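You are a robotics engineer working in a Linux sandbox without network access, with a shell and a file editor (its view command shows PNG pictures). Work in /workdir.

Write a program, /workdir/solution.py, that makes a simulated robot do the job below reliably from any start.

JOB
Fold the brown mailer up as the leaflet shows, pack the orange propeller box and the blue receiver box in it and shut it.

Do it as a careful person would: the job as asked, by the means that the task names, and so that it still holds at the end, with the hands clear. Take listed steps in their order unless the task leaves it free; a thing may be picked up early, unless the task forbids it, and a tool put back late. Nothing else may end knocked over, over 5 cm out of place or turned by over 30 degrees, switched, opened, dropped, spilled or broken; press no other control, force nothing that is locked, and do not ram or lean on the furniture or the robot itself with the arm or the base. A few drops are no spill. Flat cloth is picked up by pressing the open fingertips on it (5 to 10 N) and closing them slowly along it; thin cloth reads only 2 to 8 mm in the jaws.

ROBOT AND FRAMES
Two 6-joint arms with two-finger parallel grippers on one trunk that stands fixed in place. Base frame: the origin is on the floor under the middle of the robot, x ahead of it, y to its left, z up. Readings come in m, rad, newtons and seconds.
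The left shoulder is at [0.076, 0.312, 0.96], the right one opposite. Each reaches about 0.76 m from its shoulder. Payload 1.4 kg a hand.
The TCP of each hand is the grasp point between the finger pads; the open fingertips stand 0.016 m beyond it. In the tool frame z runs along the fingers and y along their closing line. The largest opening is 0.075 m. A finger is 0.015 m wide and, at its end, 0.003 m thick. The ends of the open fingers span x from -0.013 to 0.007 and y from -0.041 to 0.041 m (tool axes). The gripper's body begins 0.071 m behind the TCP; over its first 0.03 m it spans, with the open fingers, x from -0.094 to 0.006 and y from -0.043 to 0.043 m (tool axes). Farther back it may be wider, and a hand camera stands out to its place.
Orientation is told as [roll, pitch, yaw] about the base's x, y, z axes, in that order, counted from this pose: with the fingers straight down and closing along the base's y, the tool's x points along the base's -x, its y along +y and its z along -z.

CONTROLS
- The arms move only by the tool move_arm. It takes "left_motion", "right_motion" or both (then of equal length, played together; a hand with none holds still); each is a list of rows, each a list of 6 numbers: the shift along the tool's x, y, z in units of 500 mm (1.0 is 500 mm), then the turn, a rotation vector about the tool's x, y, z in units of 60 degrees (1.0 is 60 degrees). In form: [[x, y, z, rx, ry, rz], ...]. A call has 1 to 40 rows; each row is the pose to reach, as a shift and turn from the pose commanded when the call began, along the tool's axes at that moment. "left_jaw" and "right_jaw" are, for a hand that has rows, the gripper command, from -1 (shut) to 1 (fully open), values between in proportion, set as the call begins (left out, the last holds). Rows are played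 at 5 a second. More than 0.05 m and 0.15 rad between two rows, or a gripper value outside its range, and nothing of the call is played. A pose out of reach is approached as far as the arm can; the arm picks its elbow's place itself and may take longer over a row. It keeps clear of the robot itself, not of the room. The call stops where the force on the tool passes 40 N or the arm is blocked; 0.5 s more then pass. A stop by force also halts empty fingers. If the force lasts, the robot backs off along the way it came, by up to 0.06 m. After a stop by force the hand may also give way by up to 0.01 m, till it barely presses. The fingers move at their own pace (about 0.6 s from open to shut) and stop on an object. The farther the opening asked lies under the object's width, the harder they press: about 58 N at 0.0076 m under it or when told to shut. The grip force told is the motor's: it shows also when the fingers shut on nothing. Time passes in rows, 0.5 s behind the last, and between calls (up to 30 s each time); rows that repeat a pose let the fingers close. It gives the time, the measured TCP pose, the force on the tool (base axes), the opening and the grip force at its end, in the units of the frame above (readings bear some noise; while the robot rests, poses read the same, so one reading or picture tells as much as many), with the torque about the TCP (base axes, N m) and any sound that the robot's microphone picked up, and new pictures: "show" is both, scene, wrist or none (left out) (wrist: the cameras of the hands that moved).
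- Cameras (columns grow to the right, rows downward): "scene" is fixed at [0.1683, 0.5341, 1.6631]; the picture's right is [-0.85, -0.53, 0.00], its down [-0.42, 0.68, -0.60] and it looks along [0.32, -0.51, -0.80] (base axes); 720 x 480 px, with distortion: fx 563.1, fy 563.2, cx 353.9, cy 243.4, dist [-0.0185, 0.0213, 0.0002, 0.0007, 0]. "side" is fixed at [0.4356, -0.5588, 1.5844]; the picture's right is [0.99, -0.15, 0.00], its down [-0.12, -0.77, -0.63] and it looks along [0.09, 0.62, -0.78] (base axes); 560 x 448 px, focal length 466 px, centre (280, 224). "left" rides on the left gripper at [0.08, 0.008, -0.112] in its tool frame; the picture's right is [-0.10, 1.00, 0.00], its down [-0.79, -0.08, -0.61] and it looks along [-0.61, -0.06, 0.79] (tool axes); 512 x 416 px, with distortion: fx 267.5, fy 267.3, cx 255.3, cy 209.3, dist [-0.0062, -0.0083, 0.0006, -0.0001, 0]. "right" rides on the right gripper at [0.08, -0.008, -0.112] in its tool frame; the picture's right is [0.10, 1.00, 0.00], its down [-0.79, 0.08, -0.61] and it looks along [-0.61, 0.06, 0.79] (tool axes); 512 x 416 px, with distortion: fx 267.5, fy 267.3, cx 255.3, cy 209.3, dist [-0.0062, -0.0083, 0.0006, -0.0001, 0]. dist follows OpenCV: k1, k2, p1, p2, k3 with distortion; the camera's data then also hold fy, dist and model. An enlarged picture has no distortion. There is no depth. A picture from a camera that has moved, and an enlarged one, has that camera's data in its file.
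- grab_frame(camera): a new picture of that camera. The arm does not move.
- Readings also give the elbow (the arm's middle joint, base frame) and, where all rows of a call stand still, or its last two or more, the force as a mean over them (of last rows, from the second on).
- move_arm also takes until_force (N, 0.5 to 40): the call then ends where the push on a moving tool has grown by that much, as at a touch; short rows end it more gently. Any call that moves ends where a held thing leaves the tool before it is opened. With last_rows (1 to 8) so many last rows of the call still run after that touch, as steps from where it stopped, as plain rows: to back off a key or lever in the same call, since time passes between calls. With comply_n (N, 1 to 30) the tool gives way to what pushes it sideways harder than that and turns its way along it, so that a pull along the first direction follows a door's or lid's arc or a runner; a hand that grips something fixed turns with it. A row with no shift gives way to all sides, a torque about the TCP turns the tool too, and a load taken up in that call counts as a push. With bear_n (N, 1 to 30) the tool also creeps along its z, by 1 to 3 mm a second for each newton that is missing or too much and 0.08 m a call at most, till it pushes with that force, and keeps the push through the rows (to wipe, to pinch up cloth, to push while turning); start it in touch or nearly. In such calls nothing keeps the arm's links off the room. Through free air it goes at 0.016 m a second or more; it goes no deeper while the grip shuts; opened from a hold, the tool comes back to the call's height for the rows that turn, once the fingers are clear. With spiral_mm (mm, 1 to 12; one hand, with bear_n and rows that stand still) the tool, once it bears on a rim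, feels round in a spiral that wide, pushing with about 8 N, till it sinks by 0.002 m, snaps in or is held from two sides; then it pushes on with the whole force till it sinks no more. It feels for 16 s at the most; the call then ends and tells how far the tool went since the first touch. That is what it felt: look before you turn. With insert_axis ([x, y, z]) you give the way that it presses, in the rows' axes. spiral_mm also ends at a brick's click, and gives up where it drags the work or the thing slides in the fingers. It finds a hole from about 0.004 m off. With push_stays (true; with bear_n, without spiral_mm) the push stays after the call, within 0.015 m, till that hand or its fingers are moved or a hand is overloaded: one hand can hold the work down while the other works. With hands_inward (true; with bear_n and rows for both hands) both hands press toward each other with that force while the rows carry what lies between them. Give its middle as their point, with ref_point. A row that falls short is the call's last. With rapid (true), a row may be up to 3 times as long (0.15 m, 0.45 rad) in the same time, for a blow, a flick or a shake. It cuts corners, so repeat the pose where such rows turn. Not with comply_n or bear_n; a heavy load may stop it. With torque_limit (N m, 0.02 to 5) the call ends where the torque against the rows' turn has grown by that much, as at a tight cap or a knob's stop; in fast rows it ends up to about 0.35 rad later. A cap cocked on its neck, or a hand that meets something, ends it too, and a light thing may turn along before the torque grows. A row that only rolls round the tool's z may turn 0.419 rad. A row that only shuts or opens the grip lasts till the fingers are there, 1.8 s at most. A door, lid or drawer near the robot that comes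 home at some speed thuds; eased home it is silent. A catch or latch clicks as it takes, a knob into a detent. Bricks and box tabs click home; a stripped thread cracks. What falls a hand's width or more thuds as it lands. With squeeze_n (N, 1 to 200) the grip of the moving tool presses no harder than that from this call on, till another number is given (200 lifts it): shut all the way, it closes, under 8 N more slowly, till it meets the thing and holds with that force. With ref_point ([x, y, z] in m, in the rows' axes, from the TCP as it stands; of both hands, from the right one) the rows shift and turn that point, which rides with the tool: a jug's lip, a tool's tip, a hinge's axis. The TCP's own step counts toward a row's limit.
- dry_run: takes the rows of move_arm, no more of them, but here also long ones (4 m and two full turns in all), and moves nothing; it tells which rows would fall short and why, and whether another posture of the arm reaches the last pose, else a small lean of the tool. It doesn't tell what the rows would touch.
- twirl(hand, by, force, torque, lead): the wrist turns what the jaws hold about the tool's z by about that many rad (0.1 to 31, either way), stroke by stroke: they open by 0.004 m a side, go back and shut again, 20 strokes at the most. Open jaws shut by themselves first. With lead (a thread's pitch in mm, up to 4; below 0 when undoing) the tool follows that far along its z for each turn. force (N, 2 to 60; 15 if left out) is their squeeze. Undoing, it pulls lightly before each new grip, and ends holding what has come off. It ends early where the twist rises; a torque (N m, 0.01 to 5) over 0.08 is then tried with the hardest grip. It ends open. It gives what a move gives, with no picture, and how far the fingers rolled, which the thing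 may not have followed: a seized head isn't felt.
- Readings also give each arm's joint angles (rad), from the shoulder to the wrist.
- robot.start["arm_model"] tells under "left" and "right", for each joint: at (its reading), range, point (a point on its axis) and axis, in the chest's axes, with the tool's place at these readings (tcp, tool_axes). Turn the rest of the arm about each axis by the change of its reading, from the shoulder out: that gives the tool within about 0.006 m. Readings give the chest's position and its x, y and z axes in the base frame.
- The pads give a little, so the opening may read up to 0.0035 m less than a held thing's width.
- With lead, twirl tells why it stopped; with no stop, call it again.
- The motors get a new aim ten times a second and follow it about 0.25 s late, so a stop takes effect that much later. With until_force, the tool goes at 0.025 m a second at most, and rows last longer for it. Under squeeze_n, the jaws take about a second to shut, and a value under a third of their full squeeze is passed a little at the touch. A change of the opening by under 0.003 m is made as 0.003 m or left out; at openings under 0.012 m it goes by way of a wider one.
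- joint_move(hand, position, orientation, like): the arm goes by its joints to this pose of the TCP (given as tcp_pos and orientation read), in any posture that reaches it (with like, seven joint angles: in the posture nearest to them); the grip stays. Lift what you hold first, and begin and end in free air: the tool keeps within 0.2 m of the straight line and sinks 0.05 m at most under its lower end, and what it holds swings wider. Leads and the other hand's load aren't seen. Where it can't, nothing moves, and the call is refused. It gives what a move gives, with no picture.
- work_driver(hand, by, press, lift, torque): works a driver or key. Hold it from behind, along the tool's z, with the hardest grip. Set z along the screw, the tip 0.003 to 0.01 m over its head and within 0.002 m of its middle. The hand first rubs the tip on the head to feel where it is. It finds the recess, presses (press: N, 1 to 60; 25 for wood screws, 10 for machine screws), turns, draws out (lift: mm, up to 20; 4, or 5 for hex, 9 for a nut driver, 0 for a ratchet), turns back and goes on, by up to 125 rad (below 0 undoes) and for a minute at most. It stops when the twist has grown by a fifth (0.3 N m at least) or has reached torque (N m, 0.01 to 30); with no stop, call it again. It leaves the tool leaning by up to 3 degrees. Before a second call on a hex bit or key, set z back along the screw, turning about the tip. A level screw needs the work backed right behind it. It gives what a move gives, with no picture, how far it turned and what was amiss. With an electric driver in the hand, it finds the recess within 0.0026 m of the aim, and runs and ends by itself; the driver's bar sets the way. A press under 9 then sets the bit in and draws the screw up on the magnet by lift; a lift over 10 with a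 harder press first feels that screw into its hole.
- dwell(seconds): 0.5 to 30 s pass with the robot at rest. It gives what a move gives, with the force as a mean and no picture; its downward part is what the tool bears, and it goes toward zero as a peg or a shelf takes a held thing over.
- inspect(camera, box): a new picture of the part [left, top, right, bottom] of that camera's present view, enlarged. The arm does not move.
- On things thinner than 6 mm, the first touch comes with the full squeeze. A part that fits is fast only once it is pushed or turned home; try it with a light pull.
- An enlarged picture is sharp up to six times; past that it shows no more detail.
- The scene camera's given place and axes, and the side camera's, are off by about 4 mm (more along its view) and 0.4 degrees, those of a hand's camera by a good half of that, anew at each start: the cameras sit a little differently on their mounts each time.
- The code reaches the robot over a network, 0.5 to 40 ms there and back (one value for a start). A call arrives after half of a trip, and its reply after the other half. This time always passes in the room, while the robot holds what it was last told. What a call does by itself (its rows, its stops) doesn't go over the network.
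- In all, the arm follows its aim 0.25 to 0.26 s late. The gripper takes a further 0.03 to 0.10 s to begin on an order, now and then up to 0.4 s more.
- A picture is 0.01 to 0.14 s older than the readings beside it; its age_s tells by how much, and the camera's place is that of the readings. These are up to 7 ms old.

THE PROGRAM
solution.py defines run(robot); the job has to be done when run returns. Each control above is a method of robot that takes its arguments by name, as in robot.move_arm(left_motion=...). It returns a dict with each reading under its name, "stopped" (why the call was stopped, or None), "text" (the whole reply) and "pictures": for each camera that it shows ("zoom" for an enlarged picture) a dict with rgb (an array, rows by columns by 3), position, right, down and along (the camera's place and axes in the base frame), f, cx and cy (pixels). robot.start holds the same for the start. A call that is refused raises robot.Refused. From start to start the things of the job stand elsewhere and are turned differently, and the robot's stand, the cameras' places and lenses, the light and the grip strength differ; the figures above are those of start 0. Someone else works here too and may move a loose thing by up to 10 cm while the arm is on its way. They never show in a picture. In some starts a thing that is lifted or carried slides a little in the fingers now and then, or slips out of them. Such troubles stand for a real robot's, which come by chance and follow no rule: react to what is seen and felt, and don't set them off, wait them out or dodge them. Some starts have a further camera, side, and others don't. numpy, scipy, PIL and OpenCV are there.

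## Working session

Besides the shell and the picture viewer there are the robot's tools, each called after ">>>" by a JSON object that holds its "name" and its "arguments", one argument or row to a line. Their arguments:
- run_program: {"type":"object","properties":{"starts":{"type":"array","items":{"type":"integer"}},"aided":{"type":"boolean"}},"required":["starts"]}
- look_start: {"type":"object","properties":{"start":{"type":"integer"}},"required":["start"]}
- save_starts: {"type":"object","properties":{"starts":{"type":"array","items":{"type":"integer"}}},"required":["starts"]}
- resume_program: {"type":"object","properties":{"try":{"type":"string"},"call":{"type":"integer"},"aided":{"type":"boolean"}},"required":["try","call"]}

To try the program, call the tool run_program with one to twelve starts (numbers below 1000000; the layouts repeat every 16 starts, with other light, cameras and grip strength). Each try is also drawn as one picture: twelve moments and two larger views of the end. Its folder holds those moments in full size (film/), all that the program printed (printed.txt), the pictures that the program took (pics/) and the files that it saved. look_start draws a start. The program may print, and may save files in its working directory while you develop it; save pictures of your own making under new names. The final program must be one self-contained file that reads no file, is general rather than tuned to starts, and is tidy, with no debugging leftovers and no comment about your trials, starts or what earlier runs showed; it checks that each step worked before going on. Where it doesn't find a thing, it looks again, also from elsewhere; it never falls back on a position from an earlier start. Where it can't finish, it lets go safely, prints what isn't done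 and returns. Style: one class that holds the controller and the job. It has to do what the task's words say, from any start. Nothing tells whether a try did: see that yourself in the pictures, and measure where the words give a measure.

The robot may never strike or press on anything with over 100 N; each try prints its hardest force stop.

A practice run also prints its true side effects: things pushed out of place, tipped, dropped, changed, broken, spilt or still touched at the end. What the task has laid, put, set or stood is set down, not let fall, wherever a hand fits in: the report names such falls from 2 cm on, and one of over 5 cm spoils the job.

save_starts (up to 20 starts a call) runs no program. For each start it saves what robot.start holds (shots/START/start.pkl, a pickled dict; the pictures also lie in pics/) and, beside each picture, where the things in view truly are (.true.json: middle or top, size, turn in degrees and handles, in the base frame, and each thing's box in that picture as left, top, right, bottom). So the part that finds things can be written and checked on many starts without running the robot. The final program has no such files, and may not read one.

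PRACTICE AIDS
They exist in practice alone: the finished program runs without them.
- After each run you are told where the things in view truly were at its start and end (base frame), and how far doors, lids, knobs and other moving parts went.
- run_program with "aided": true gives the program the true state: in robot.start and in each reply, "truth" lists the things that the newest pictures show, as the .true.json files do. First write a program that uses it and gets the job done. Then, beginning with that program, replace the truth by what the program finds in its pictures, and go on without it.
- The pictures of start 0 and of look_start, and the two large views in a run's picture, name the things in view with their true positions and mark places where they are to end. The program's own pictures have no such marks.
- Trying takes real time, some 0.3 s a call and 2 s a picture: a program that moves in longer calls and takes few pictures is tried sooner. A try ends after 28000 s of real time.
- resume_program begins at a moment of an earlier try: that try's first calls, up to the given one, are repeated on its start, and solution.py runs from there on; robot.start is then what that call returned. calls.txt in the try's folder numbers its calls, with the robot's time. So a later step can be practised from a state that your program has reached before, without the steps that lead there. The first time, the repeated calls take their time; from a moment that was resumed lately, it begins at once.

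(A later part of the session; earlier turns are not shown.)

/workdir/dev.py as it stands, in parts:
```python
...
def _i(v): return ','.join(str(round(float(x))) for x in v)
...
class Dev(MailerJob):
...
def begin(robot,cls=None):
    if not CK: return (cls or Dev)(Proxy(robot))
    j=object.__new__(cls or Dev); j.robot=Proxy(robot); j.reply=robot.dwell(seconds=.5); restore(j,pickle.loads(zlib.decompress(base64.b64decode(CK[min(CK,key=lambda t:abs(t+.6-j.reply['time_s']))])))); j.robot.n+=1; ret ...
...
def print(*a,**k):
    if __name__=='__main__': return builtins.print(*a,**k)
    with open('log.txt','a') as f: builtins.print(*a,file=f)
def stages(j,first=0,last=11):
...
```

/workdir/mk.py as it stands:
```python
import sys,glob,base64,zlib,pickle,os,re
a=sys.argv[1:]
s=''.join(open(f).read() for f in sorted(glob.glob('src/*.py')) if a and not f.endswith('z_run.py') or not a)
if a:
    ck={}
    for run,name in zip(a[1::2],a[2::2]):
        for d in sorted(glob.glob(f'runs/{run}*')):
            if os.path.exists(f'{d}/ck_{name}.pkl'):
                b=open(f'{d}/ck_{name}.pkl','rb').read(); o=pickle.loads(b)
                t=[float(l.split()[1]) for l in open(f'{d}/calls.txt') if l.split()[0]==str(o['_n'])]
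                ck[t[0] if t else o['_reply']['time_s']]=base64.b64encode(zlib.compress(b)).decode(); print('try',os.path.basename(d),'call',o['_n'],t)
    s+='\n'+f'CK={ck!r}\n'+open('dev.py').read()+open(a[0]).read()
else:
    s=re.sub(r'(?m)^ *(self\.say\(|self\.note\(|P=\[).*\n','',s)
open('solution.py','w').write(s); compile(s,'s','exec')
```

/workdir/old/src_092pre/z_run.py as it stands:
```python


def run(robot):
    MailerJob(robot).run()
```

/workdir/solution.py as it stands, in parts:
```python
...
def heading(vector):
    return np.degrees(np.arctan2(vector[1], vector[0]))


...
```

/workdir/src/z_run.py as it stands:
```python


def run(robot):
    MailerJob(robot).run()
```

>>> {"name": "run_program", "arguments": {
  "starts": [100,101,102,103,104,105,106,107]
}}

```text
start 100: the program ran to its end; ended at 1398 s after 750 calls; force stops 0; side effects: none; picture: runs/092_start100/film.png
truly, at the start (base frame, m): brown mailer middle [0.464, -0.021, 0.741], turned -173.0 degrees; orange propeller box middle [0.525, 0.203, 0.748], turned 83.0 degrees; brown mailer inside top [0.465, -0.025, 0.742], turned -173.0 degrees; blue receiver box middle [0.522, -0.341, 0.748], turned 143.0 degrees; arm middle [0.406, 0.605, 0.763], turned -140.0 degrees; quadcopter motor middle [0.334, -0.52, 0.754], turned 30.0 degrees; scrap tray middle [0.469, 0.395, 0.755], turned -90.0 degrees; quadcopter motor middle [0.334, -0.585, 0.754], turned -50.0 degrees; gold thumb nut middle [0.459, 0.596, 0.768], turned -90.0 degrees; yellow flight battery middle [0.409, -0.515, 0.75], turned -78.0 degrees; top deck middle [0.459, 0.65, 0.766], turned -90.0 degrees; carbon bottom plate middle [0.459, 0.65, 0.754], turned -90.0 degrees; arm middle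 [0.406, 0.695, 0.763], turned 140.0 degrees; orange propeller middle [0.489, -0.515, 0.768], turned -95.0 degrees; arm middle [0.512, 0.605, 0.763], turned -40.0 degrees; gold thumb nut middle [0.459, 0.704, 0.768], turned -90.0 degrees
truly, at the end (base frame, m): brown mailer middle [0.405, -0.036, 0.741], turned -93.0 degrees; orange propeller box middle [0.435, -0.04, 0.75], turned -92.0 degrees; brown mailer inside top [0.409, -0.036, 0.742], turned -93.0 degrees; blue receiver box middle [0.393, -0.034, 0.75], turned -92.0 degrees; scrap tray middle [0.469, 0.395, 0.755], turned -90.0 degrees; quadcopter motor middle [0.334, -0.52, 0.754], turned 30.0 degrees; brown mailer right wall top middle [0.401, -0.12, 0.798], turned to 88.5 degrees (shut 90.0, open 0.0); brown mailer right front ear middle [0.372, -0.118, 0.768], turned to 89.4 degrees (shut 90.0, open 0.0); brown mailer right outer wall middle [0.401, -0.122, 0.77], turned to 89.5 degrees (shut 90.0, open 0.0); yellow flight battery middle [0.409, -0.515, 0.75], turned -78.0 degrees; brown mailer right inner wall middle [0.401, -0.117, 0.77], turned to 90.8 degrees (shut 90.0, open 0.0); brown mailer right lid wing middle [0.401, -0.113, 0.775], turned to 90.8 degrees (shut 90.0, open 0.0); orange propeller middle [0.489, -0.515, 0.768], turned -95.0 degrees; quadcopter motor middle [0.334, -0.585, 0.754], turned -50.0 degrees; arm middle [0.406, 0.605, 0.763], turned -140.0 degrees; brown mailer left wall top middle [0.408, 0.048, 0.798], turned to 94.7 degrees (shut 90.0, open 0.0)
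truly, parts that move: brown mailer right lid wing turns from 90 (shut) to 0 (open) degrees: 0 at the start, 0 to 153.1 on the way, 90.8 at the end; brown mailer tuck flap turns from 90 (shut) to 0 (open) degrees: -0 at the start, -0 to 113.5 on the way, 88.1 at the end; brown mailer right back ear turns from 90 (shut) to 0 (open) degrees: 0 at the start, -22.4 to 142.8 on the way, 89.4 at the end; brown mailer lid turns from 90 (shut) to 0 (open) degrees: -0 at the start, -60.3 to 91.5 on the way, 91.5 at the end; brown mailer right inner wall turns from 90 (shut) to 0 (open) degrees: -0 at the start, -0.6 to 108.6 on the way, 90.8 at the end; brown mailer front wall turns from 90 (shut) to 0 (open) degrees: 0 at the start, 0 to 145.2 on the way, 89.4 at the end; brown mailer left front ear turns from 90 (shut) to 0 (open) degrees: -0 at the start, -14.8 to 149.9 on the way, 89.4 at the end; brown mailer left outer wall turns from 90 (shut) to 0 (open) degrees: -0 at the start, -0.3 to 92.9 on the way, 89.5 at the end

start 101: the program ran to its end; ended at 1316 s after 702 calls; force stops 0; side effects: none; picture: runs/092_start101/film.png
truly, at the start (base frame, m): brown mailer middle [0.447, 0.033, 0.741], turned 57.0 degrees; orange propeller box middle [0.423, 0.302, 0.748], turned -111.0 degrees; brown mailer inside top [0.443, 0.035, 0.742], turned 57.0 degrees; blue receiver box middle [0.594, -0.22, 0.748], turned -137.0 degrees; quadcopter motor middle [0.284, -0.47, 0.754], turned 30.0 degrees; brown mailer lid middle [0.314, 0.118, 0.741], turned to -0.0 degrees (shut 90.0, open 0.0); quadcopter motor middle [0.284, -0.535, 0.754], turned -50.0 degrees; yellow flight battery middle [0.359, -0.465, 0.75], turned -78.0 degrees; brown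 mailer tuck flap middle [0.251, 0.159, 0.741], turned to -0.0 degrees (shut 90.0, open 0.0); brown mailer back wall middle [0.38, 0.076, 0.741], turned to -0.0 degrees (shut 90.0, open 0.0); brown mailer left lid wing middle [0.26, 0.036, 0.741], turned to 0.0 degrees (shut 90.0, open 0.0); brown mailer right lid wing middle [0.366, 0.202, 0.741], turned to 0.0 degrees (shut 90.0, open 0.0); orange propeller middle [0.439, -0.465, 0.768], turned -95.0 degrees; brown mailer left back ear middle [0.324, -0.014, 0.741], turned to 0.0 degrees (shut 90.0, open 0.0); brown mailer right back ear middle [0.438, 0.164, 0.741], turned to 0.0 degrees (shut 90.0, open 0.0); blue propeller middle [0.494, -0.465, 0.768], turned -92.0 degrees
truly, at the end (base frame, m): brown mailer middle [0.405, -0.026, 0.741], turned -94.0 degrees; orange propeller box middle [0.434, -0.028, 0.75], turned -94.0 degrees; blue receiver box middle [0.391, -0.025, 0.75], turned -94.0 degrees; yellow flight battery middle [0.359, -0.465, 0.75], turned -78.0 degrees; scrap tray middle [0.419, 0.445, 0.755], turned -90.0 degrees; orange propeller middle [0.439, -0.465, 0.768], turned -95.0 degrees; brown mailer right wall top middle [0.399, -0.11, 0.798], turned to 90.0 degrees (shut 90.0, open 0.0); blue propeller middle [0.494, -0.465, 0.768], turned -92.0 degrees; brown mailer right outer wall middle [0.399, -0.112, 0.77], turned to 89.5 degrees (shut 90.0, open 0.0); brown mailer right inner wall middle [0.4, -0.107, 0.77], turned to 89.3 degrees (shut 90.0, open 0.0); brown mailer right lid wing middle [0.4, -0.103, 0.775], turned to 90.2 degrees (shut 90.0, open 0.0); long peg board middle [0.494, -0.465, 0.755], turned -90.0 degrees; white aerial middle [0.549, -0.465, 0.79], turned -90.0 degrees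; brown mailer left wall top middle [0.411, 0.058, 0.798], turned to 87.1 degrees (shut 90.0, open 0.0); brown mailer left front ear middle [0.382, 0.059, 0.768], turned to 89.4 degrees (shut 90.0, open 0.0); brown mailer left outer wall middle [0.411, 0.06, 0.77], turned to 89.5 degrees (shut 90.0, open 0.0)
truly, parts that move: brown mailer lid turns from 90 (shut) to 0 (open) degrees: -0 at the start, -60.5 to 91.4 on the way, 91.4 at the end; brown mailer tuck flap turns from 90 (shut) to 0 (open) degrees: -0 at the start, -0 to 123.5 on the way, 88.2 at the end; brown mailer back wall turns from 90 (shut) to 0 (open) degrees: -0 at the start, -0.6 to 150.6 on the way, 91 at the end; brown mailer left lid wing turns from 90 (shut) to 0 (open) degrees: 0 at the start, 0 to 151.3 on the way, 89.8 at the end; brown mailer right lid wing turns from 90 (shut) to 0 (open) degrees: 0 at the start, 0 to 152.1 on the way, 90.2 at the end; brown mailer left back ear turns from 90 (shut) to 0 (open) degrees: 0 at the start, -23.7 to 139.5 on the way, 89.5 at the end; brown mailer right back ear turns from 90 (shut) to 0 (open) degrees: 0 at the start, -23.7 to 139.7 on the way, 89.4 at the end; brown mailer left inner wall turns from 90 (shut) to 0 (open) degrees: -0 at the start, -0.6 to 107 on the way, 92.2 at the end

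start 102: the program ran to its end; ended at 1378 s after 739 calls; force stops 0; side effects: none; picture: runs/092_start102/film.png
truly, at the start (base frame, m): brown mailer middle [0.424, -0.001, 0.741], turned -61.0 degrees; orange propeller box middle [0.375, 0.277, 0.748], turned 63.0 degrees; brown mailer inside top [0.427, 0.001, 0.742], turned -61.0 degrees; blue receiver box middle [0.571, -0.3, 0.748], turned -44.0 degrees; quadcopter motor middle [0.284, -0.47, 0.754], turned 30.0 degrees; quadcopter motor middle [0.284, -0.535, 0.754], turned -50.0 degrees; brown mailer left front ear middle [0.305, 0.053, 0.741], turned to -0.0 degrees (shut 90.0, open 0.0); yellow flight battery middle [0.359, -0.465, 0.75], turned -78.0 degrees; brown mailer left wall top middle [0.353, 0.126, 0.741], turned to -0.0 degrees (shut 90.0, open 0.0); brown mailer left inner wall middle [0.339, 0.152, 0.741], turned to -0.0 degrees (shut 90.0, open 0.0); brown mailer left outer wall middle [0.368, 0.099, 0.741], turned to -0.0 degrees (shut 90.0, open 0.0); orange propeller middle [0.439, -0.465, 0.768], turned -95.0 degrees; brown mailer front wall middle [0.355, -0.039, 0.741], turned to 0.0 degrees (shut 90.0, open 0.0); brown mailer left back ear middle [0.44, 0.129, 0.741], turned to 0.0 degrees (shut 90.0, open 0.0); blue propeller middle [0.494, -0.465, 0.768], turned -92.0 degrees; long peg board middle [0.494, -0.465, 0.755], turned -90.0 degrees
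truly, at the end (base frame, m): brown mailer middle [0.409, -0.022, 0.741], turned -93.0 degrees; orange propeller box middle [0.439, -0.025, 0.75], turned -92.0 degrees; blue receiver box middle [0.395, -0.021, 0.75], turned -92.0 degrees; quadcopter motor middle [0.284, -0.47, 0.754], turned 30.0 degrees; yellow flight battery middle [0.359, -0.465, 0.75], turned -78.0 degrees; scrap tray middle [0.419, 0.445, 0.755], turned -90.0 degrees; orange propeller middle [0.439, -0.465, 0.768], turned -95.0 degrees; quadcopter motor middle [0.284, -0.535, 0.754], turned -50.0 degrees; brown mailer right wall top middle [0.405, -0.106, 0.798], turned to 90.8 degrees (shut 90.0, open 0.0); blue propeller middle [0.494, -0.465, 0.768], turned -92.0 degrees; brown mailer right outer wall middle [0.405, -0.108, 0.77], turned to 89.5 degrees (shut 90.0, open 0.0); brown mailer right inner wall middle [0.405, -0.103, 0.77], turned to 88.5 degrees (shut 90.0, open 0.0); brown mailer right lid wing middle [0.406, -0.099, 0.775], turned to 91.9 degrees (shut 90.0, open 0.0); long peg board middle [0.494, -0.465, 0.755], turned -90.0 degrees; white aerial middle [0.549, -0.465, 0.79], turned -90.0 degrees; brown mailer left wall top middle [0.414, 0.062, 0.798], turned to 89.1 degrees (shut 90.0, open 0.0)
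truly, parts that move: brown mailer left front ear turns from 90 (shut) to 0 (open) degrees: -0 at the start, -14.7 to 150.9 on the way, 89.4 at the end; brown mailer left wall top turns from 90 (shut) to 0 (open) degrees: -0 at the start, -2 to 95.2 on the way, 89.1 at the end; brown mailer left inner wall turns from 90 (shut) to 0 (open) degrees: -0 at the start, -0 to 107.8 on the way, 90.2 at the end; brown mailer left outer wall turns from 90 (shut) to 0 (open) degrees: -0 at the start, -0.4 to 92.6 on the way, 89.5 at the end; brown mailer front wall turns from 90 (shut) to 0 (open) degrees: 0 at the start, 0 to 145.1 on the way, 89.4 at the end; brown mailer left back ear turns from 90 (shut) to 0 (open) degrees: 0 at the start, -17.8 to 142.4 on the way, 89.4 at the end; brown mailer right front ear turns from 90 (shut) to 0 (open) degrees: -0 at the start, -14.7 to 147.5 on the way, 89.4 at the end; brown mailer left lid wing turns from 90 (shut) to 0 (open) degrees: 0 at the start, 0 to 154.5 on the way, 91.7 at the end

start 103: the program ran to its end; ended at 362 s after 190 calls; force stops 0; side effects: none; picture: runs/092_start103/film.png
truly, at the start (base frame, m): brown mailer middle [0.337, 0.014, 0.741], turned 175.0 degrees; orange propeller box middle [0.365, 0.201, 0.748], turned -11.0 degrees; brown mailer inside top [0.337, 0.01, 0.742], turned 175.0 degrees; blue receiver box middle [0.405, -0.324, 0.748], turned 57.0 degrees; brown mailer lid middle [0.323, -0.143, 0.741], turned to -0.0 degrees (shut 90.0, open 0.0); scrap tray middle [0.369, 0.445, 0.755], turned -90.0 degrees; brown mailer left lid wing middle [0.421, -0.153, 0.741], turned to 0.0 degrees (shut 90.0, open 0.0); brown mailer tuck flap middle [0.316,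 -0.218, 0.741], turned to -0.0 degrees (shut 90.0, open 0.0); gold thumb nut middle [0.359, 0.646, 0.768], turned -90.0 degrees; brown mailer back wall middle [0.33, -0.065, 0.741], turned to -0.0 degrees (shut 90.0, open 0.0); brown mailer left back ear middle [0.435, -0.073, 0.741], turned to 0.0 degrees (shut 90.0, open 0.0); arm middle [0.306, 0.655, 0.763], turned -140.0 degrees; brown mailer right lid wing middle [0.224, -0.136, 0.741], turned to 0.0 degrees (shut 90.0, open 0.0); arm middle [0.412, 0.655, 0.763], turned -40.0 degrees; top deck middle [0.359, 0.7, 0.766], turned -90.0 degrees; brown mailer right back ear middle [0.225, -0.054, 0.741], turned to 0.0 degrees (shut 90.0, open 0.0)
truly, at the end (base frame, m): brown mailer middle [0.328, -0.018, 0.741], turned 16.0 degrees; orange propeller box middle [0.37, 0.337, 0.748], turned 1.0 degrees; brown mailer inside top [0.327, -0.014, 0.742], turned 16.0 degrees; blue receiver box middle [0.405, -0.324, 0.748], turned 57.0 degrees; yellow flight battery middle [0.309, -0.465, 0.75], turned -78.0 degrees; scrap tray middle [0.369, 0.445, 0.755], turned -90.0 degrees; brown mailer tuck flap middle [0.262, 0.205, 0.741], turned to 0.2 degrees (shut 90.0, open 0.0); orange propeller middle [0.389, -0.465, 0.768], turned -95.0 degrees; quadcopter motor middle [0.234, -0.47, 0.754], turned 30.0 degrees; blue propeller middle [0.444, -0.465, 0.768], turned -92.0 degrees; brown mailer right lid wing middle [0.378, 0.162, 0.741], turned to 0.0 degrees (shut 90.0, open 0.0); long peg board middle [0.444, -0.465, 0.755], turned -90.0 degrees; white aerial middle [0.499, -0.465, 0.79], turned -90.0 degrees; brown mailer lid middle [0.283, 0.133, 0.741], turned to 0.0 degrees (shut 90.0, open 0.0); quadcopter motor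 middle [0.234, -0.535, 0.754], turned -50.0 degrees; brown mailer left front ear middle [0.248, -0.123, 0.741], turned to 0.1 degrees (shut 90.0, open 0.0)
truly, parts that move: brown mailer lid turns from 90 (shut) to 0 (open) degrees: -0 at the start, -0 to 0.2 on the way, 0 at the end; brown mailer left lid wing turns from 90 (shut) to 0 (open) degrees: 0 at the start, 0 to 0.1 on the way, 0.1 at the end; brown mailer tuck flap turns from 90 (shut) to 0 (open) degrees: -0 at the start, -0.4 to 0.2 on the way, 0.2 at the end; brown mailer back wall turns from 90 (shut) to 0 (open) degrees: -0 at the start, -0 to 0.1 on the way, -0 at the end; brown mailer left back ear turns from 90 (shut) to 0 (open) degrees: 0 at the start, 0 to 0.2 on the way, 0.2 at the end; brown mailer right lid wing turns from 90 (shut) to 0 (open) degrees: 0 at the start, 0 to 0.2 on the way, 0 at the end; brown mailer right back ear turns from 90 (shut) to 0 (open) degrees: 0 at the start, 0 to 0.1 on the way, 0.1 at the end; brown mailer right front ear turns from 90 (shut) to 0 (open) degrees: -0 at the start, -0 to 0.2 on the way, 0.2 at the end
Stopped, as the blank would not slide into place. Not done: the front wall, the back wall, the ears, the outer side walls, the inner side walls, packing, the wings, the tuck flap, shutting the lid.

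start 104: the program ran to its end; ended at 1234 s after 648 calls; force stops 0; side effects: none; picture: runs/092_start104/film.png
truly, at the start (base frame, m): brown mailer middle [0.391, -0.023, 0.741], turned -159.0 degrees; orange propeller box middle [0.323, 0.196, 0.748], turned 96.0 degrees; brown mailer inside top [0.393, -0.027, 0.742], turned -159.0 degrees; blue receiver box middle [0.336, -0.42, 0.748], turned 20.0 degrees; brown mailer front wall middle [0.363, 0.051, 0.741], turned to 0.0 degrees (shut 90.0, open 0.0); brown mailer right back ear middle [0.321, -0.134, 0.741], turned to 0.0 degrees (shut 90.0, open 0.0); brown mailer right front ear middle [0.265, 0.012, 0.741], turned to -0.0 degrees (shut 90.0, open 0.0); brown mailer right lid wing middle [0.356, -0.207, 0.741], turned to 0.0 degrees (shut 90.0, open 0.0); brown mailer right wall top middle [0.256, -0.075, 0.741], turned to -0.0 degrees (shut 90.0, open 0.0); brown mailer right outer wall middle [0.284, -0.064, 0.741], turned to -0.0 degrees (shut 90.0, open 0.0); brown mailer right inner wall middle [0.228, -0.086, 0.741], turned to -0.0 degrees (shut 90.0, open 0.0); brown mailer left front ear middle [0.462, 0.087, 0.741], turned to -0.0 degrees (shut 90.0, open 0.0); brown mailer back wall middle [0.42, -0.097, 0.741], turned to -0.0 degrees (shut 90.0, open 0.0); brown mailer lid middle [0.448, -0.17, 0.741], turned to -0.0 degrees (shut 90.0, open 0.0); brown mailer left outer wall middle [0.498, 0.018, 0.741], turned to -0.0 degrees (shut 90.0, open 0.0); brown mailer tuck flap middle [0.475, -0.241, 0.741], turned to -0.0 degrees (shut 90.0, open 0.0)
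truly, at the end (base frame, m): brown mailer middle [0.412, -0.074, 0.741], turned -91.0 degrees; orange propeller box middle [0.441, -0.074, 0.75], turned 88.0 degrees; brown mailer inside top [0.416, -0.074, 0.742], turned -91.0 degrees; blue receiver box middle [0.399, -0.071, 0.75], turned 89.0 degrees; scrap tray middle [0.419, 0.345, 0.755], turned -90.0 degrees; brown mailer right wall top middle [0.41, -0.157, 0.798], turned to 88.8 degrees (shut 90.0, open 0.0); brown mailer right outer wall middle [0.41, -0.16, 0.77], turned to 89.5 degrees (shut 90.0, open 0.0); brown mailer right inner wall middle [0.41, -0.154, 0.77], turned to 90.5 degrees (shut 90.0, open 0.0); brown mailer right lid wing middle [0.41, -0.15, 0.775], turned to 93.0 degrees (shut 90.0, open 0.0); arm middle [0.356, 0.555, 0.763], turned -140.0 degrees; gold thumb nut middle [0.409, 0.546, 0.768], turned -90.0 degrees; quadcopter motor middle [0.284, -0.57, 0.754], turned 30.0 degrees; yellow flight battery middle [0.359, -0.565, 0.75], turned -78.0 degrees; brown mailer front wall middle [0.36, -0.072, 0.769], turned to 89.3 degrees (shut 90.0, open 0.0); brown mailer tuck flap middle [0.362, -0.072, 0.768], turned to 88.3 degrees (shut 90.0, open 0.0); brown mailer lid middle [0.412, -0.074, 0.796], turned to 91.3 degrees (shut 90.0, open 0.0)
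truly, parts that move: brown mailer front wall turns from 90 (shut) to 0 (open) degrees: 0 at the start, 0 to 146.3 on the way, 89.3 at the end; brown mailer right back ear turns from 90 (shut) to 0 (open) degrees: 0 at the start, -22.3 to 145.8 on the way, 89.4 at the end; brown mailer right front ear turns from 90 (shut) to 0 (open) degrees: -0 at the start, -19.7 to 148.1 on the way, 89.4 at the end; brown mailer right lid wing turns from 90 (shut) to 0 (open) degrees: 0 at the start, 0 to 156.6 on the way, 93 at the end; brown mailer right wall top turns from 90 (shut) to 0 (open) degrees: -0 at the start, -0 to 103.8 on the way, 88.8 at the end; brown mailer right outer wall turns from 90 (shut) to 0 (open) degrees: -0 at the start, -0.2 to 92.9 on the way, 89.5 at the end; brown mailer right inner wall turns from 90 (shut) to 0 (open) degrees: -0 at the start, -0.3 to 107 on the way, 90.5 at the end; brown mailer left front ear turns from 90 (shut) to 0 (open) degrees: -0 at the start, -19.7 to 144.3 on the way, 89.4 at the end

start 105: the program ran to its end; ended at 1380 s after 709 calls; force stops 0; side effects: none; picture: runs/092_start105/film.png
truly, at the start (base frame, m): brown mailer middle [0.463, -0.127, 0.741], turned -128.0 degrees; orange propeller box middle [0.339, 0.097, 0.748], turned -4.0 degrees; brown mailer inside top [0.466, -0.129, 0.742], turned -128.0 degrees; blue receiver box middle [0.401, -0.369, 0.748], turned 176.0 degrees; brown mailer right inner wall middle [0.356, -0.266, 0.741], turned to -0.0 degrees (shut 90.0, open 0.0); brown mailer right wall top middle [0.374, -0.242, 0.741], turned to -0.0 degrees (shut 90.0, open 0.0); brown mailer right front ear middle [0.337, -0.163, 0.741], turned to -0.0 degrees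 (shut 90.0, open 0.0); brown mailer right outer wall middle [0.393, -0.217, 0.741], turned to -0.0 degrees (shut 90.0, open 0.0); brown mailer right back ear middle [0.46, -0.258, 0.741], turned to 0.0 degrees (shut 90.0, open 0.0); arm middle [0.406, 0.555, 0.763], turned -140.0 degrees; brown mailer front wall middle [0.401, -0.078, 0.741], turned to 0.0 degrees (shut 90.0, open 0.0); scrap tray middle [0.469, 0.345, 0.755], turned -90.0 degrees; gold thumb nut middle [0.459, 0.546, 0.768], turned -90.0 degrees; brown mailer back wall middle [0.526, -0.176, 0.741], turned to -0.0 degrees (shut 90.0, open 0.0); brown mailer right lid wing middle [0.529, -0.302, 0.741], turned to 0.0 degrees (shut 90.0, open 0.0); top deck middle [0.459, 0.6, 0.766], turned -90.0 degrees
truly, at the end (base frame, m): brown mailer middle [0.419, -0.075, 0.741], turned -92.0 degrees; orange propeller box middle [0.448, -0.08, 0.75], turned -92.0 degrees; brown mailer inside top [0.423, -0.075, 0.742], turned -92.0 degrees; blue receiver box middle [0.405, -0.075, 0.75], turned 89.0 degrees; brown mailer right wall top middle [0.417, -0.159, 0.798], turned to 89.3 degrees (shut 90.0, open 0.0); scrap tray middle [0.469, 0.345, 0.755], turned -90.0 degrees; brown mailer right outer wall middle [0.417, -0.161, 0.77], turned to 89.5 degrees (shut 90.0, open 0.0); brown mailer right lid wing middle [0.417, -0.152, 0.775], turned to 90.1 degrees (shut 90.0, open 0.0); brown mailer right inner wall middle [0.417, -0.156, 0.77], turned to 90.0 degrees (shut 90.0, open 0.0); arm middle [0.406, 0.555, 0.763], turned -140.0 degrees; quadcopter motor middle [0.334, -0.57, 0.754], turned 30.0 degrees; yellow flight battery middle [0.409, -0.565, 0.75], turned -78.0 degrees; brown mailer front wall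 middle [0.368, -0.073, 0.769], turned to 89.4 degrees (shut 90.0, open 0.0); brown mailer tuck flap middle [0.37, -0.073, 0.768], turned to 88.2 degrees (shut 90.0, open 0.0); brown mailer lid middle [0.42, -0.075, 0.796], turned to 91.3 degrees (shut 90.0, open 0.0); gold thumb nut middle [0.459, 0.546, 0.768], turned -90.0 degrees
truly, parts that move: brown mailer right inner wall turns from 90 (shut) to 0 (open) degrees: -0 at the start, -0.4 to 106.1 on the way, 90 at the end; brown mailer right wall top turns from 90 (shut) to 0 (open) degrees: -0 at the start, -0.1 to 103.8 on the way, 89.3 at the end; brown mailer right front ear turns from 90 (shut) to 0 (open) degrees: -0 at the start, -13.8 to 147.7 on the way, 89.4 at the end; brown mailer right outer wall turns from 90 (shut) to 0 (open) degrees: -0 at the start, -0.2 to 91.7 on the way, 89.5 at the end; brown mailer right back ear turns from 90 (shut) to 0 (open) degrees: 0 at the start, -19.8 to 142.9 on the way, 89.4 at the end; brown mailer front wall turns from 90 (shut) to 0 (open) degrees: 0 at the start, 0 to 144.7 on the way, 89.4 at the end; brown mailer back wall turns from 90 (shut) to 0 (open) degrees: -0 at the start, -0.2 to 149.2 on the way, 91.1 at the end; brown mailer right lid wing turns from 90 (shut) to 0 (open) degrees: 0 at the start, -0.3 to 151.9 on the way, 90.1 at the end

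start 106: the program ran to its end; ended at 1322 s after 705 calls; force stops 0; side effects: none; picture: runs/092_start106/film.png
truly, at the start (base frame, m): brown mailer middle [0.472, -0.019, 0.741], turned -93.0 degrees; orange propeller box middle [0.538, 0.252, 0.748], turned 76.0 degrees; brown mailer inside top [0.476, -0.019, 0.742], turned -93.0 degrees; blue receiver box middle [0.565, -0.236, 0.748], turned -60.0 degrees; quadcopter motor middle [0.384, -0.485, 0.754], turned -50.0 degrees; quadcopter motor middle [0.384, -0.42, 0.754], turned 30.0 degrees; scrap tray middle [0.519, 0.495, 0.755], turned -90.0 degrees; arm middle [0.456, 0.705, 0.763], turned -140.0 degrees; gold thumb nut middle [0.509, 0.696, 0.768], turned -90.0 degrees; yellow flight battery middle [0.459, -0.415, 0.75], turned -78.0 degrees; top deck middle [0.509, 0.75, 0.766], turned -90.0 degrees; carbon bottom plate middle [0.509, 0.75, 0.754], turned -90.0 degrees; orange propeller middle [0.539, -0.415, 0.768], turned -95.0 degrees; arm middle [0.562, 0.705, 0.763], turned -40.0 degrees; arm middle [0.456, 0.795, 0.763], turned 140.0 degrees; gold thumb nut middle [0.509, 0.804, 0.768], turned -90.0 degrees
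truly, at the end (base frame, m): brown mailer middle [0.411, -0.027, 0.741], turned -93.0 degrees; orange propeller box middle [0.441, -0.028, 0.75], turned -93.0 degrees; brown mailer inside top [0.415, -0.027, 0.742], turned -93.0 degrees; blue receiver box middle [0.398, -0.025, 0.75], turned 88.0 degrees; quadcopter motor middle [0.384, -0.42, 0.754], turned 30.0 degrees; quadcopter motor middle [0.384, -0.485, 0.754], turned -50.0 degrees; yellow flight battery middle [0.459, -0.415, 0.75], turned -78.0 degrees; brown mailer right wall top middle [0.406, -0.11, 0.798], turned to 88.5 degrees (shut 90.0, open 0.0); brown mailer right front ear middle [0.377, -0.109, 0.768], turned to 89.4 degrees (shut 90.0, open 0.0); brown mailer right outer wall middle [0.406, -0.113, 0.77], turned to 89.5 degrees (shut 90.0, open 0.0); brown mailer right inner wall middle [0.407, -0.107, 0.77], turned to 90.8 degrees (shut 90.0, open 0.0); brown mailer right lid wing middle [0.407, -0.103, 0.775], turned to 92.4 degrees (shut 90.0, open 0.0); orange propeller middle [0.539, -0.415, 0.768], turned -95.0 degrees; brown mailer left wall top middle [0.415, 0.057, 0.798], turned to 89.5 degrees (shut 90.0, open 0.0); brown mailer left front ear middle [0.386, 0.058, 0.768], turned to 89.4 degrees (shut 90.0, open 0.0); scrap tray middle [0.519, 0.495, 0.755], turned -90.0 degrees
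truly, parts that move: brown mailer right inner wall turns from 90 (shut) to 0 (open) degrees: -0 at the start, -0.1 to 110.4 on the way, 90.8 at the end; brown mailer right front ear turns from 90 (shut) to 0 (open) degrees: -0 at the start, -12.3 to 146.5 on the way, 89.4 at the end; brown mailer right wall top turns from 90 (shut) to 0 (open) degrees: -0 at the start, -1.7 to 103.6 on the way, 88.5 at the end; brown mailer left inner wall turns from 90 (shut) to 0 (open) degrees: -0 at the start, -0 to 107.8 on the way, 89.8 at the end; brown mailer right outer wall turns from 90 (shut) to 0 (open) degrees: -0 at the start, -0.3 to 91.4 on the way, 89.5 at the end; brown mailer left front ear turns from 90 (shut) to 0 (open) degrees: -0 at the start, -12.3 to 150.1 on the way, 89.4 at the end; brown mailer left wall top turns from 90 (shut) to 0 (open) degrees: -0 at the start, -2.6 to 95 on the way, 89.5 at the end; brown mailer left outer wall turns from 90 (shut) to 0 (open) degrees: -0 at the start, -0.2 to 93.5 on the way, 89.5 at the end

start 107: the program ran to its end; ended at 1327 s after 700 calls; force stops 0; side effects: none; picture: runs/092_start107/film.png
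truly, at the start (base frame, m): brown mailer middle [0.299, -0.056, 0.741], turned -106.0 degrees; orange propeller box middle [0.447, 0.141, 0.748], turned 97.0 degrees; brown mailer inside top [0.303, -0.057, 0.742], turned -106.0 degrees; blue receiver box middle [0.309, -0.406, 0.748], turned 24.0 degrees; brown mailer right back ear middle [0.346, -0.179, 0.741], turned to 0.0 degrees (shut 90.0, open 0.0); scrap tray middle [0.369, 0.395, 0.755], turned -90.0 degrees; brown mailer right wall top middle [0.26, -0.196, 0.741], turned to -0.0 degrees (shut 90.0, open 0.0); brown mailer right inner wall middle [0.252, -0.225, 0.741], turned to -0.0 degrees (shut 90.0, open 0.0); brown mailer right outer wall middle [0.269, -0.166, 0.741], turned to -0.0 degrees (shut 90.0, open 0.0); brown mailer right lid wing middle [0.426, -0.194, 0.741], turned to 0.0 degrees (shut 90.0, open 0.0); brown mailer back wall middle [0.376, -0.077, 0.741], turned to -0.0 degrees (shut 90.0, open 0.0); brown mailer right front ear middle [0.196, -0.137, 0.741], turned to -0.0 degrees (shut 90.0, open 0.0); arm middle [0.306, 0.605, 0.763], turned -140.0 degrees; brown mailer lid middle [0.451, -0.098, 0.741], turned to -0.0 degrees (shut 90.0, open 0.0); gold thumb nut middle [0.359, 0.596, 0.768], turned -90.0 degrees; brown mailer front wall middle [0.223, -0.035, 0.741], turned to 0.0 degrees (shut 90.0, open 0.0)
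truly, at the end (base frame, m): brown mailer middle [0.404, -0.071, 0.741], turned -91.0 degrees; scrap tray middle [0.369, 0.395, 0.755], turned -90.0 degrees; brown mailer right wall top middle [0.403, -0.155, 0.798], turned to 87.1 degrees (shut 90.0, open 0.0); brown mailer right outer wall middle [0.403, -0.157, 0.77], turned to 89.5 degrees (shut 90.0, open 0.0); brown mailer right inner wall middle [0.403, -0.152, 0.77], turned to 92.1 degrees (shut 90.0, open 0.0); brown mailer right lid wing middle [0.404, -0.148, 0.775], turned to 91.2 degrees (shut 90.0, open 0.0); yellow flight battery middle [0.309, -0.515, 0.75], turned -78.0 degrees; orange propeller middle [0.389, -0.515, 0.768], turned -95.0 degrees; quadcopter motor middle [0.234, -0.52, 0.754], turned 30.0 degrees; blue propeller middle [0.444, -0.515, 0.768], turned -92.0 degrees; long peg board middle [0.444, -0.515, 0.755], turned -90.0 degrees; white aerial middle [0.499, -0.515, 0.79], turned -90.0 degrees; brown mailer front wall middle [0.353, -0.07, 0.769], turned to 89.4 degrees (shut 90.0, open 0.0); brown mailer lid middle [0.405, -0.071, 0.796], turned to 91.5 degrees (shut 90.0, open 0.0); arm middle [0.306, 0.605, 0.763], turned -140.0 degrees; brown mailer tuck flap middle [0.355, -0.07, 0.768], turned to 88.1 degrees (shut 90.0, open 0.0)
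truly, parts that move: brown mailer right back ear turns from 90 (shut) to 0 (open) degrees: 0 at the start, -24 to 143.5 on the way, 89.4 at the end; brown mailer right wall top turns from 90 (shut) to 0 (open) degrees: -0 at the start, -0.9 to 103.6 on the way, 87.1 at the end; brown mailer right inner wall turns from 90 (shut) to 0 (open) degrees: -0 at the start, -0.4 to 106.9 on the way, 92.1 at the end; brown mailer right outer wall turns from 90 (shut) to 0 (open) degrees: -0 at the start, -0.2 to 91.9 on the way, 89.5 at the end; brown mailer right lid wing turns from 90 (shut) to 0 (open) degrees: 0 at the start, 0 to 153.7 on the way, 91.2 at the end; brown mailer back wall turns from 90 (shut) to 0 (open) degrees: -0 at the start, -0.2 to 150.7 on the way, 90.9 at the end; brown mailer right front ear turns from 90 (shut) to 0 (open) degrees: -0 at the start, -21.6 to 148.4 on the way, 89.4 at the end; brown mailer lid turns from 90 (shut) to 0 (open) degrees: -0 at the start, -60.5 to 91.5 on the way, 91.5 at the end
```

View /workdir/runs/092_start103/film.png

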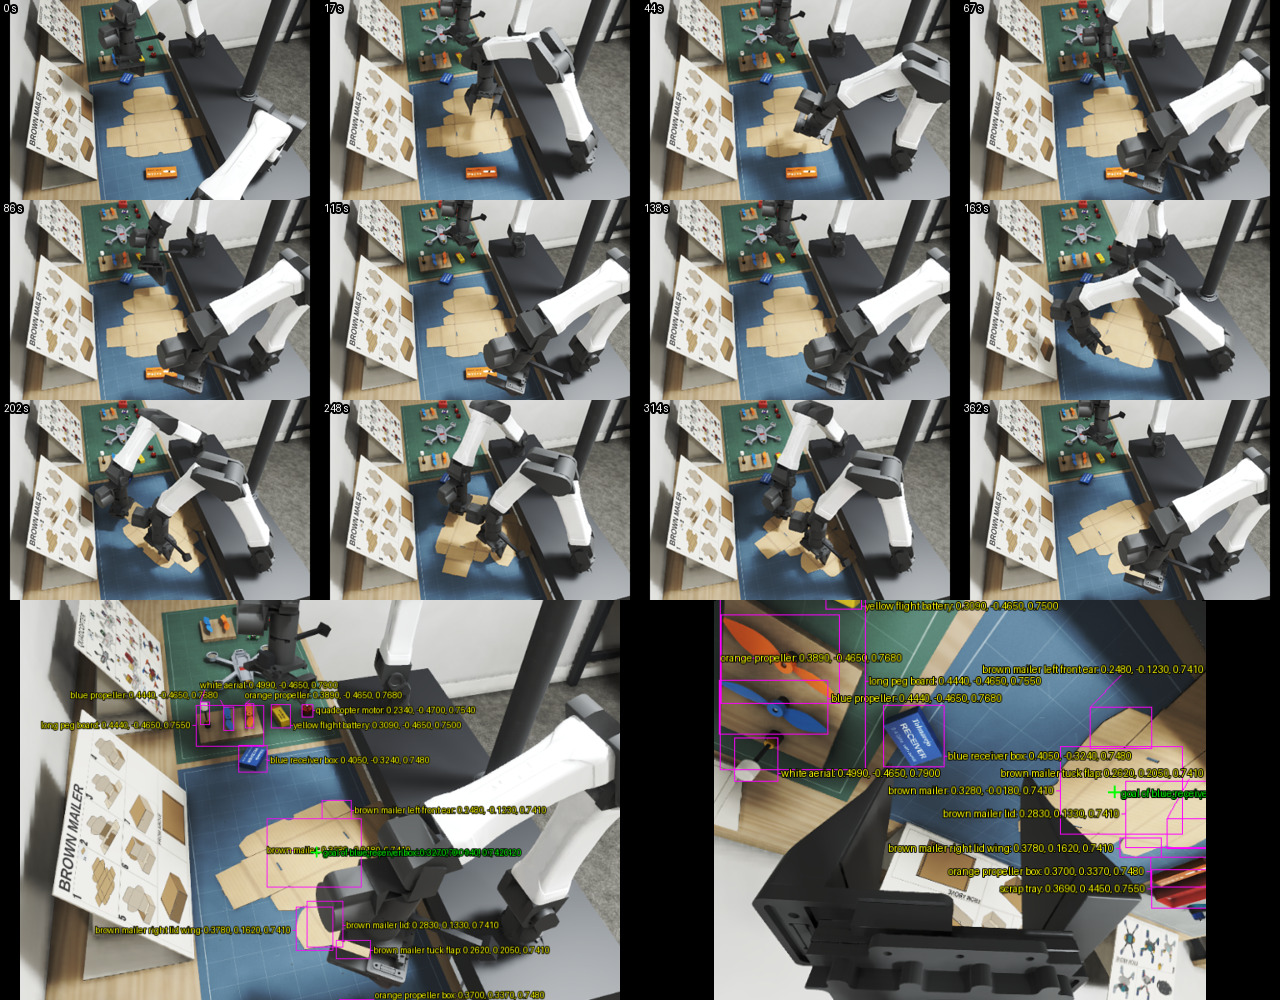

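```bash
cd /workdir && cp -r src old/src_092 && ls runs/092_start103; sed -n 60,190p runs/092_start103/calls.txt | cut -c1-150; ls runs/092_start103/pics | tail -80 | tr '\n' ' '
```

```text
calls.txt
film
film.png
pics
printed.txt
solution.py
60 114.9 s grab_frame
61 114.9 s grab_frame
62 114.9 s grab_frame
63 114.9 s grab_frame
64 118.7 s move_arm
65 122.3 s move_arm
66 122.3 s grab_frame
67 124.7 s move_arm
68 128.0 s move_arm
69 130.6 s move_arm
70 132.3 s move_arm
71 133.6 s move_arm
72 135.1 s move_arm
73 137.9 s move_arm
74 137.9 s grab_frame
75 137.9 s grab_frame
76 138.0 s grab_frame
77 138.0 s grab_frame
78 140.6 s move_arm
79 140.6 s grab_frame
80 140.6 s grab_frame
81 140.6 s grab_frame
82 140.6 s grab_frame
83 147.4 s move_arm
84 147.5 s grab_frame
85 147.5 s grab_frame
86 147.5 s inspect
87 147.5 s inspect
88 154.7 s move_arm
89 162.1 s move_arm
90 163.4 s move_arm
91 164.1 s joint_move
92 164.8 s joint_move
93 169.7 s move_arm
94 169.7 s grab_frame
95 169.7 s grab_frame
96 169.7 s inspect
97 169.8 s inspect
98 170.6 s grab_frame
99 170.6 s grab_frame
100 170.6 s inspect
101 170.6 s inspect
102 172.1 s grab_frame
103 172.1 s grab_frame
104 172.1 s inspect
105 172.2 s inspect
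106 180.2 s move_arm
107 187.5 s move_arm
108 188.8 s move_arm
109 189.6 s joint_move
110 190.3 s joint_move
111 195.0 s move_arm
112 195.0 s grab_frame
113 195.0 s grab_frame
114 195.0 s inspect
115 195.0 s inspect
116 202.5 s move_arm
117 209.8 s move_arm
118 211.1 s move_arm
119 211.8 s joint_move
120 212.6 s joint_move
121 217.6 s move_arm
122 217.6 s grab_frame
123 217.7 s grab_frame
124 217.7 s inspect
125 217.7 s inspect
126 225.1 s move_arm
127 232.4 s move_arm
128 233.8 s move_arm
129 234.5 s joint_move
130 235.2 s joint_move
131 240.9 s move_arm
132 240.9 s grab_frame
133 240.9 s grab_frame
134 241.0 s inspect
135 241.0 s inspect
136 248.4 s move_arm
137 255.8 s move_arm
138 257.1 s move_arm
139 257.8 s joint_move
140 258.5 s joint_move
141 263.4 s move_arm
142 263.4 s grab_frame
143 263.4 s grab_frame
144 263.4 s inspect
145 263.5 s inspect
146 270.8 s move_arm
147 278.1 s move_arm
148 279.4 s move_arm
149 280.1 s joint_move
150 280.8 s joint_move
151 285.7 s move_arm
152 285.7 s grab_frame
153 285.8 s grab_frame
154 285.8 s inspect
155 285.8 s inspect
156 293.3 s move_arm
157 300.6 s move_arm
158 302.0 s move_arm
159 302.7 s joint_move
160 303.4 s joint_move
161 308.2 s move_arm
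162 308.2 s grab_frame
163 308.3 s grab_frame
164 308.3 s inspect
165 308.3 s inspect
166 314.5 s move_arm
167 321.8 s move_arm
168 323.1 s move_arm
169 323.8 s joint_move
170 324.6 s joint_move
171 328.8 s move_arm
172 328.8 s grab_frame
173 328.8 s grab_frame
174 328.9 s inspect
175 328.9 s inspect
176 336.5 s move_arm
177 343.9 s move_arm
178 345.2 s move_arm
179 345.9 s joint_move
180 346.6 s joint_move
181 350.9 s move_arm
182 350.9 s grab_frame
183 350.9 s grab_frame
184 350.9 s inspect
185 350.9 s inspect
186 353.2 s move_arm
187 355.1 s move_arm
188 356.5 s move_arm
189 358.4 s move_arm
190 362.0 s move_arm
117_left.json 117_left.png 118_right.json 118_right.png 119_zoom.json 119_zoom.png 120_zoom.json 120_zoom.png 121_left.json 121_left.png 123_right.json 123_right.png 124_zoom.json 124_zoom.png 125_zoom.json 125_zoom.png 133_left.json 133_left.png 134_right.json 134_right.png 135_zoom.json 135_zoom.png 136_zoom.json 136_zoom.png 145_left.json 145_left.png 146_right.json 146_right.png 147_zoom.json 147_zoom.png 148_zoom.json 148_zoom.png 156_left.json 156_left.png 157_right.json 157_right.png 158_zoom.json 158_zoom.png 159_zoom.json 159_zoom.png 168_left.json 168_left.png 169_right.json 169_right.png 170_zoom.json 170_zoom.png 171_zoom.json 171_zoom.png 179_left.json 179_left.png 180_right.json 180_right.png 181_zoom.json 181_zoom.png 182_zoom.json 182_zoom.png 190_left.json 190_left.png 191_right.json 191_right.png 192_zoom.json 192_zoom.png 193_zoom.json 193_zoom.png 201_left.json 201_left.png 202_right.json 202_right.png 203_zoom.json 203_zoom.png 204_zoom.json 204_zoom.png 212_left.json 212_left.png 213_right.json 213_right.png 214_zoom.json 214_zoom.png 215_zoom.json 215_zoom.png 
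```

```bash
cd /workdir && cp solution.py final_092.py && cat x.py && cat > x2.py <<'EOF'
def run(robot):
    class D(Dev):
        def slide(s,tracks):
            print('slide',{h:(_i(t[0,:2]),_i(t[-1,:2])) for h,t in tracks.items()},'from',_i([*s.mailer[:2,3],heading(s.mailer[:,0])]),'goal',_i([*s.crosswise[:2,3],heading(s.crosswise[:,0])]),'mat',s.mat.ravel())
            Dev.slide(s,tracks)
    j=begin(robot,D); j.VERB=0; j.QUIET=0; stages(j,0,3)
EOF
python mk.py x2.py
```

```text
def run(robot):
    j=begin(robot); j.VERB=1; j.QUIET=1; stages(j)
```

>>> {"name": "run_program", "arguments": {
  "starts": [103],
  "aided": true
}}

```text
start 103: the program ran to its end; ended at 411 s after 235 calls; force stops 0; side effects: none; picture: runs/093_start103/film.png
truly, at the start (base frame, m): brown mailer middle [0.337, 0.014, 0.741], turned 175.0 degrees; orange propeller box middle [0.365, 0.201, 0.748], turned -11.0 degrees; brown mailer inside top [0.337, 0.01, 0.742], turned 175.0 degrees; blue receiver box middle [0.405, -0.324, 0.748], turned 57.0 degrees; brown mailer lid middle [0.323, -0.143, 0.741], turned to -0.0 degrees (shut 90.0, open 0.0); scrap tray middle [0.369, 0.445, 0.755], turned -90.0 degrees; brown mailer left lid wing middle [0.421, -0.153, 0.741], turned to 0.0 degrees (shut 90.0, open 0.0); brown mailer tuck flap middle [0.316, -0.218, 0.741], turned to -0.0 degrees (shut 90.0, open 0.0); gold thumb nut middle [0.359, 0.646, 0.768], turned -90.0 degrees; brown mailer back wall middle [0.33, -0.065, 0.741], turned to -0.0 degrees (shut 90.0, open 0.0); brown mailer left back ear middle [0.435, -0.073, 0.741], turned to 0.0 degrees (shut 90.0, open 0.0); arm middle [0.306, 0.655, 0.763], turned -140.0 degrees; brown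 mailer right lid wing middle [0.224, -0.136, 0.741], turned to 0.0 degrees (shut 90.0, open 0.0); arm middle [0.412, 0.655, 0.763], turned -40.0 degrees; top deck middle [0.359, 0.7, 0.766], turned -90.0 degrees; brown mailer right back ear middle [0.225, -0.054, 0.741], turned to 0.0 degrees (shut 90.0, open 0.0)
truly, at the end (base frame, m): brown mailer middle [0.351, -0.029, 0.741], turned 5.0 degrees; orange propeller box middle [0.37, 0.337, 0.748], turned 0.0 degrees; brown mailer inside top [0.351, -0.025, 0.742], turned 5.0 degrees; blue receiver box middle [0.405, -0.324, 0.748], turned 57.0 degrees; brown mailer left front ear middle [0.252, -0.094, 0.768], turned to -7.1 degrees (shut 90.0, open 0.0); brown mailer left lid wing middle [0.238, 0.12, 0.741], turned to 0.2 degrees (shut 90.0, open 0.0); brown mailer lid middle [0.337, 0.128, 0.741], turned to -0.0 degrees (shut 90.0, open 0.0); brown mailer front wall middle [0.356, -0.082, 0.769], turned to 86.9 degrees (shut 90.0, open 0.0); brown mailer tuck flap middle [0.33, 0.203, 0.741], turned to 0.4 degrees (shut 90.0, open 0.0); brown mailer back wall middle [0.344, 0.05, 0.741], turned to 0.0 degrees (shut 90.0, open 0.0); brown mailer left back ear middle [0.239, 0.038, 0.741], turned to 0.3 degrees (shut 90.0, open 0.0); brown mailer right lid wing middle [0.435, 0.138, 0.741], turned to 0.1 degrees (shut 90.0, open 0.0); brown mailer left outer wall middle [0.237, -0.04, 0.741], turned to 0.0 degrees (shut 90.0, open 0.0); brown mailer left wall top middle [0.207, -0.043, 0.741], turned to -0.0 degrees (shut 90.0, open 0.0); brown mailer left inner wall middle [0.177, -0.046, 0.741], turned to 0.0 degrees (shut 90.0, open 0.0); brown mailer right back ear middle [0.449, 0.058, 0.741], turned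 to 0.2 degrees (shut 90.0, open 0.0)
truly, parts that move: brown mailer lid turns from 90 (shut) to 0 (open) degrees: -0 at the start, -0 to 0.2 on the way, -0 at the end; brown mailer left lid wing turns from 90 (shut) to 0 (open) degrees: 0 at the start, 0 to 0.2 on the way, 0.2 at the end; brown mailer tuck flap turns from 90 (shut) to 0 (open) degrees: -0 at the start, -0.3 to 0.5 on the way, 0.4 at the end; brown mailer back wall turns from 90 (shut) to 0 (open) degrees: -0 at the start, -0.1 to -0 on the way, 0 at the end; brown mailer left back ear turns from 90 (shut) to 0 (open) degrees: 0 at the start, 0 to 0.3 on the way, 0.3 at the end; brown mailer right lid wing turns from 90 (shut) to 0 (open) degrees: 0 at the start, -0.2 to 0.1 on the way, 0.1 at the end; brown mailer right back ear turns from 90 (shut) to 0 (open) degrees: 0 at the start, 0 to 0.3 on the way, 0.2 at the end; brown mailer right front ear turns from 90 (shut) to 0 (open) degrees: -0 at the start, -18.6 to 0.2 on the way, -7.1 at the end
OK
```

```bash
cd /workdir && cp final_092.py solution.py; cat runs/093_start103/log.txt | cut -c1-220
```

```text
sights 26 worst ['le55', 'le60', 'le61']
CK prepare 53 t 91.1
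58 box blue 82.50 0.47 [-0.5 -1.9] 1
63 box orange 71.68 0.40 [-0.5 -1.6] 0
66 box orange 111.80 0.27 [-1.1 -0.9] 1
77 box orange 52.64 0.38 [-0.3 -1.1] 0
82 box blue 83.19 0.48 [-0.5 -2. ] 1
87 look eici 0.64 [1. 1.] 0 
CK clear_way 87 t 142.2
slide {'left': ('274,109', '436,131'), 'right': ('420,-165', '279,-137')} from 336,13,175 goal 350,-21,0 mat [ 130. -372.  590.  596.]
97 look eici 0.08 [-33.5  -6.3] -10 
105 look eici 0.56 [-0.2  0.8] 0 
slide {'left': ('280,170', '450,120'), 'right': ('425,-66', '366,-144')} from 299,51,147 goal 350,-21,0 mat [ 130. -372.  590.  596.]
115 look eici 0.55 [-0.8  0.6] 0 
slide {'left': ('328,161', '469,107'), 'right': ('431,-117', '366,-170')} from 319,25,122 goal 350,-21,0 mat [ 130. -372.  590.  596.]
125 look eici 0.58 [-0.7  0.8] 0 
slide {'left': ('285,139', '474,114'), 'right': ('433,-134', '324,-158')} from 335,8,115 goal 350,-21,0 mat [ 130. -372.  590.  596.]
135 look eici 0.61 [-1.2  0.7] 0 
slide {'left': ('282,123', '362,148'), 'right': ('367,-150', '273,-123')} from 388,1,71 goal 350,-21,0 mat [ 130. -372.  590.  596.]
145 look eici 0.65 [-1.5 -0. ] 0 
slide {'left': ('274,152', '390,159'), 'right': ('382,-118', '280,-111')} from 370,-5,44 goal 350,-21,0 mat [ 130. -372.  590.  596.]
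155 look eici 0.67 [-0.7 -1.5] 0 
slide {'left': ('275,163', '310,169'), 'right': ('304,-116', '290,-111')} from 348,-17,10 goal 350,-21,0 mat [ 130. -372.  590.  596.]
166 look eici 0.66 [-1.1 -1. ] 0 
187 look ici 0.72 [-0.6 -1.6] 0 
209 look ici 0.72 [-1.4 -1.5] 0 
222 look ici 0.74 [-0.5 -1.5] 0 
235 look eici 0.63 [-0.5 -1.6] 0 
CK raise_front 235 t 411.2
{'front': 87, 'Lfront ear': -7, 'Rfront ear': -7}
```

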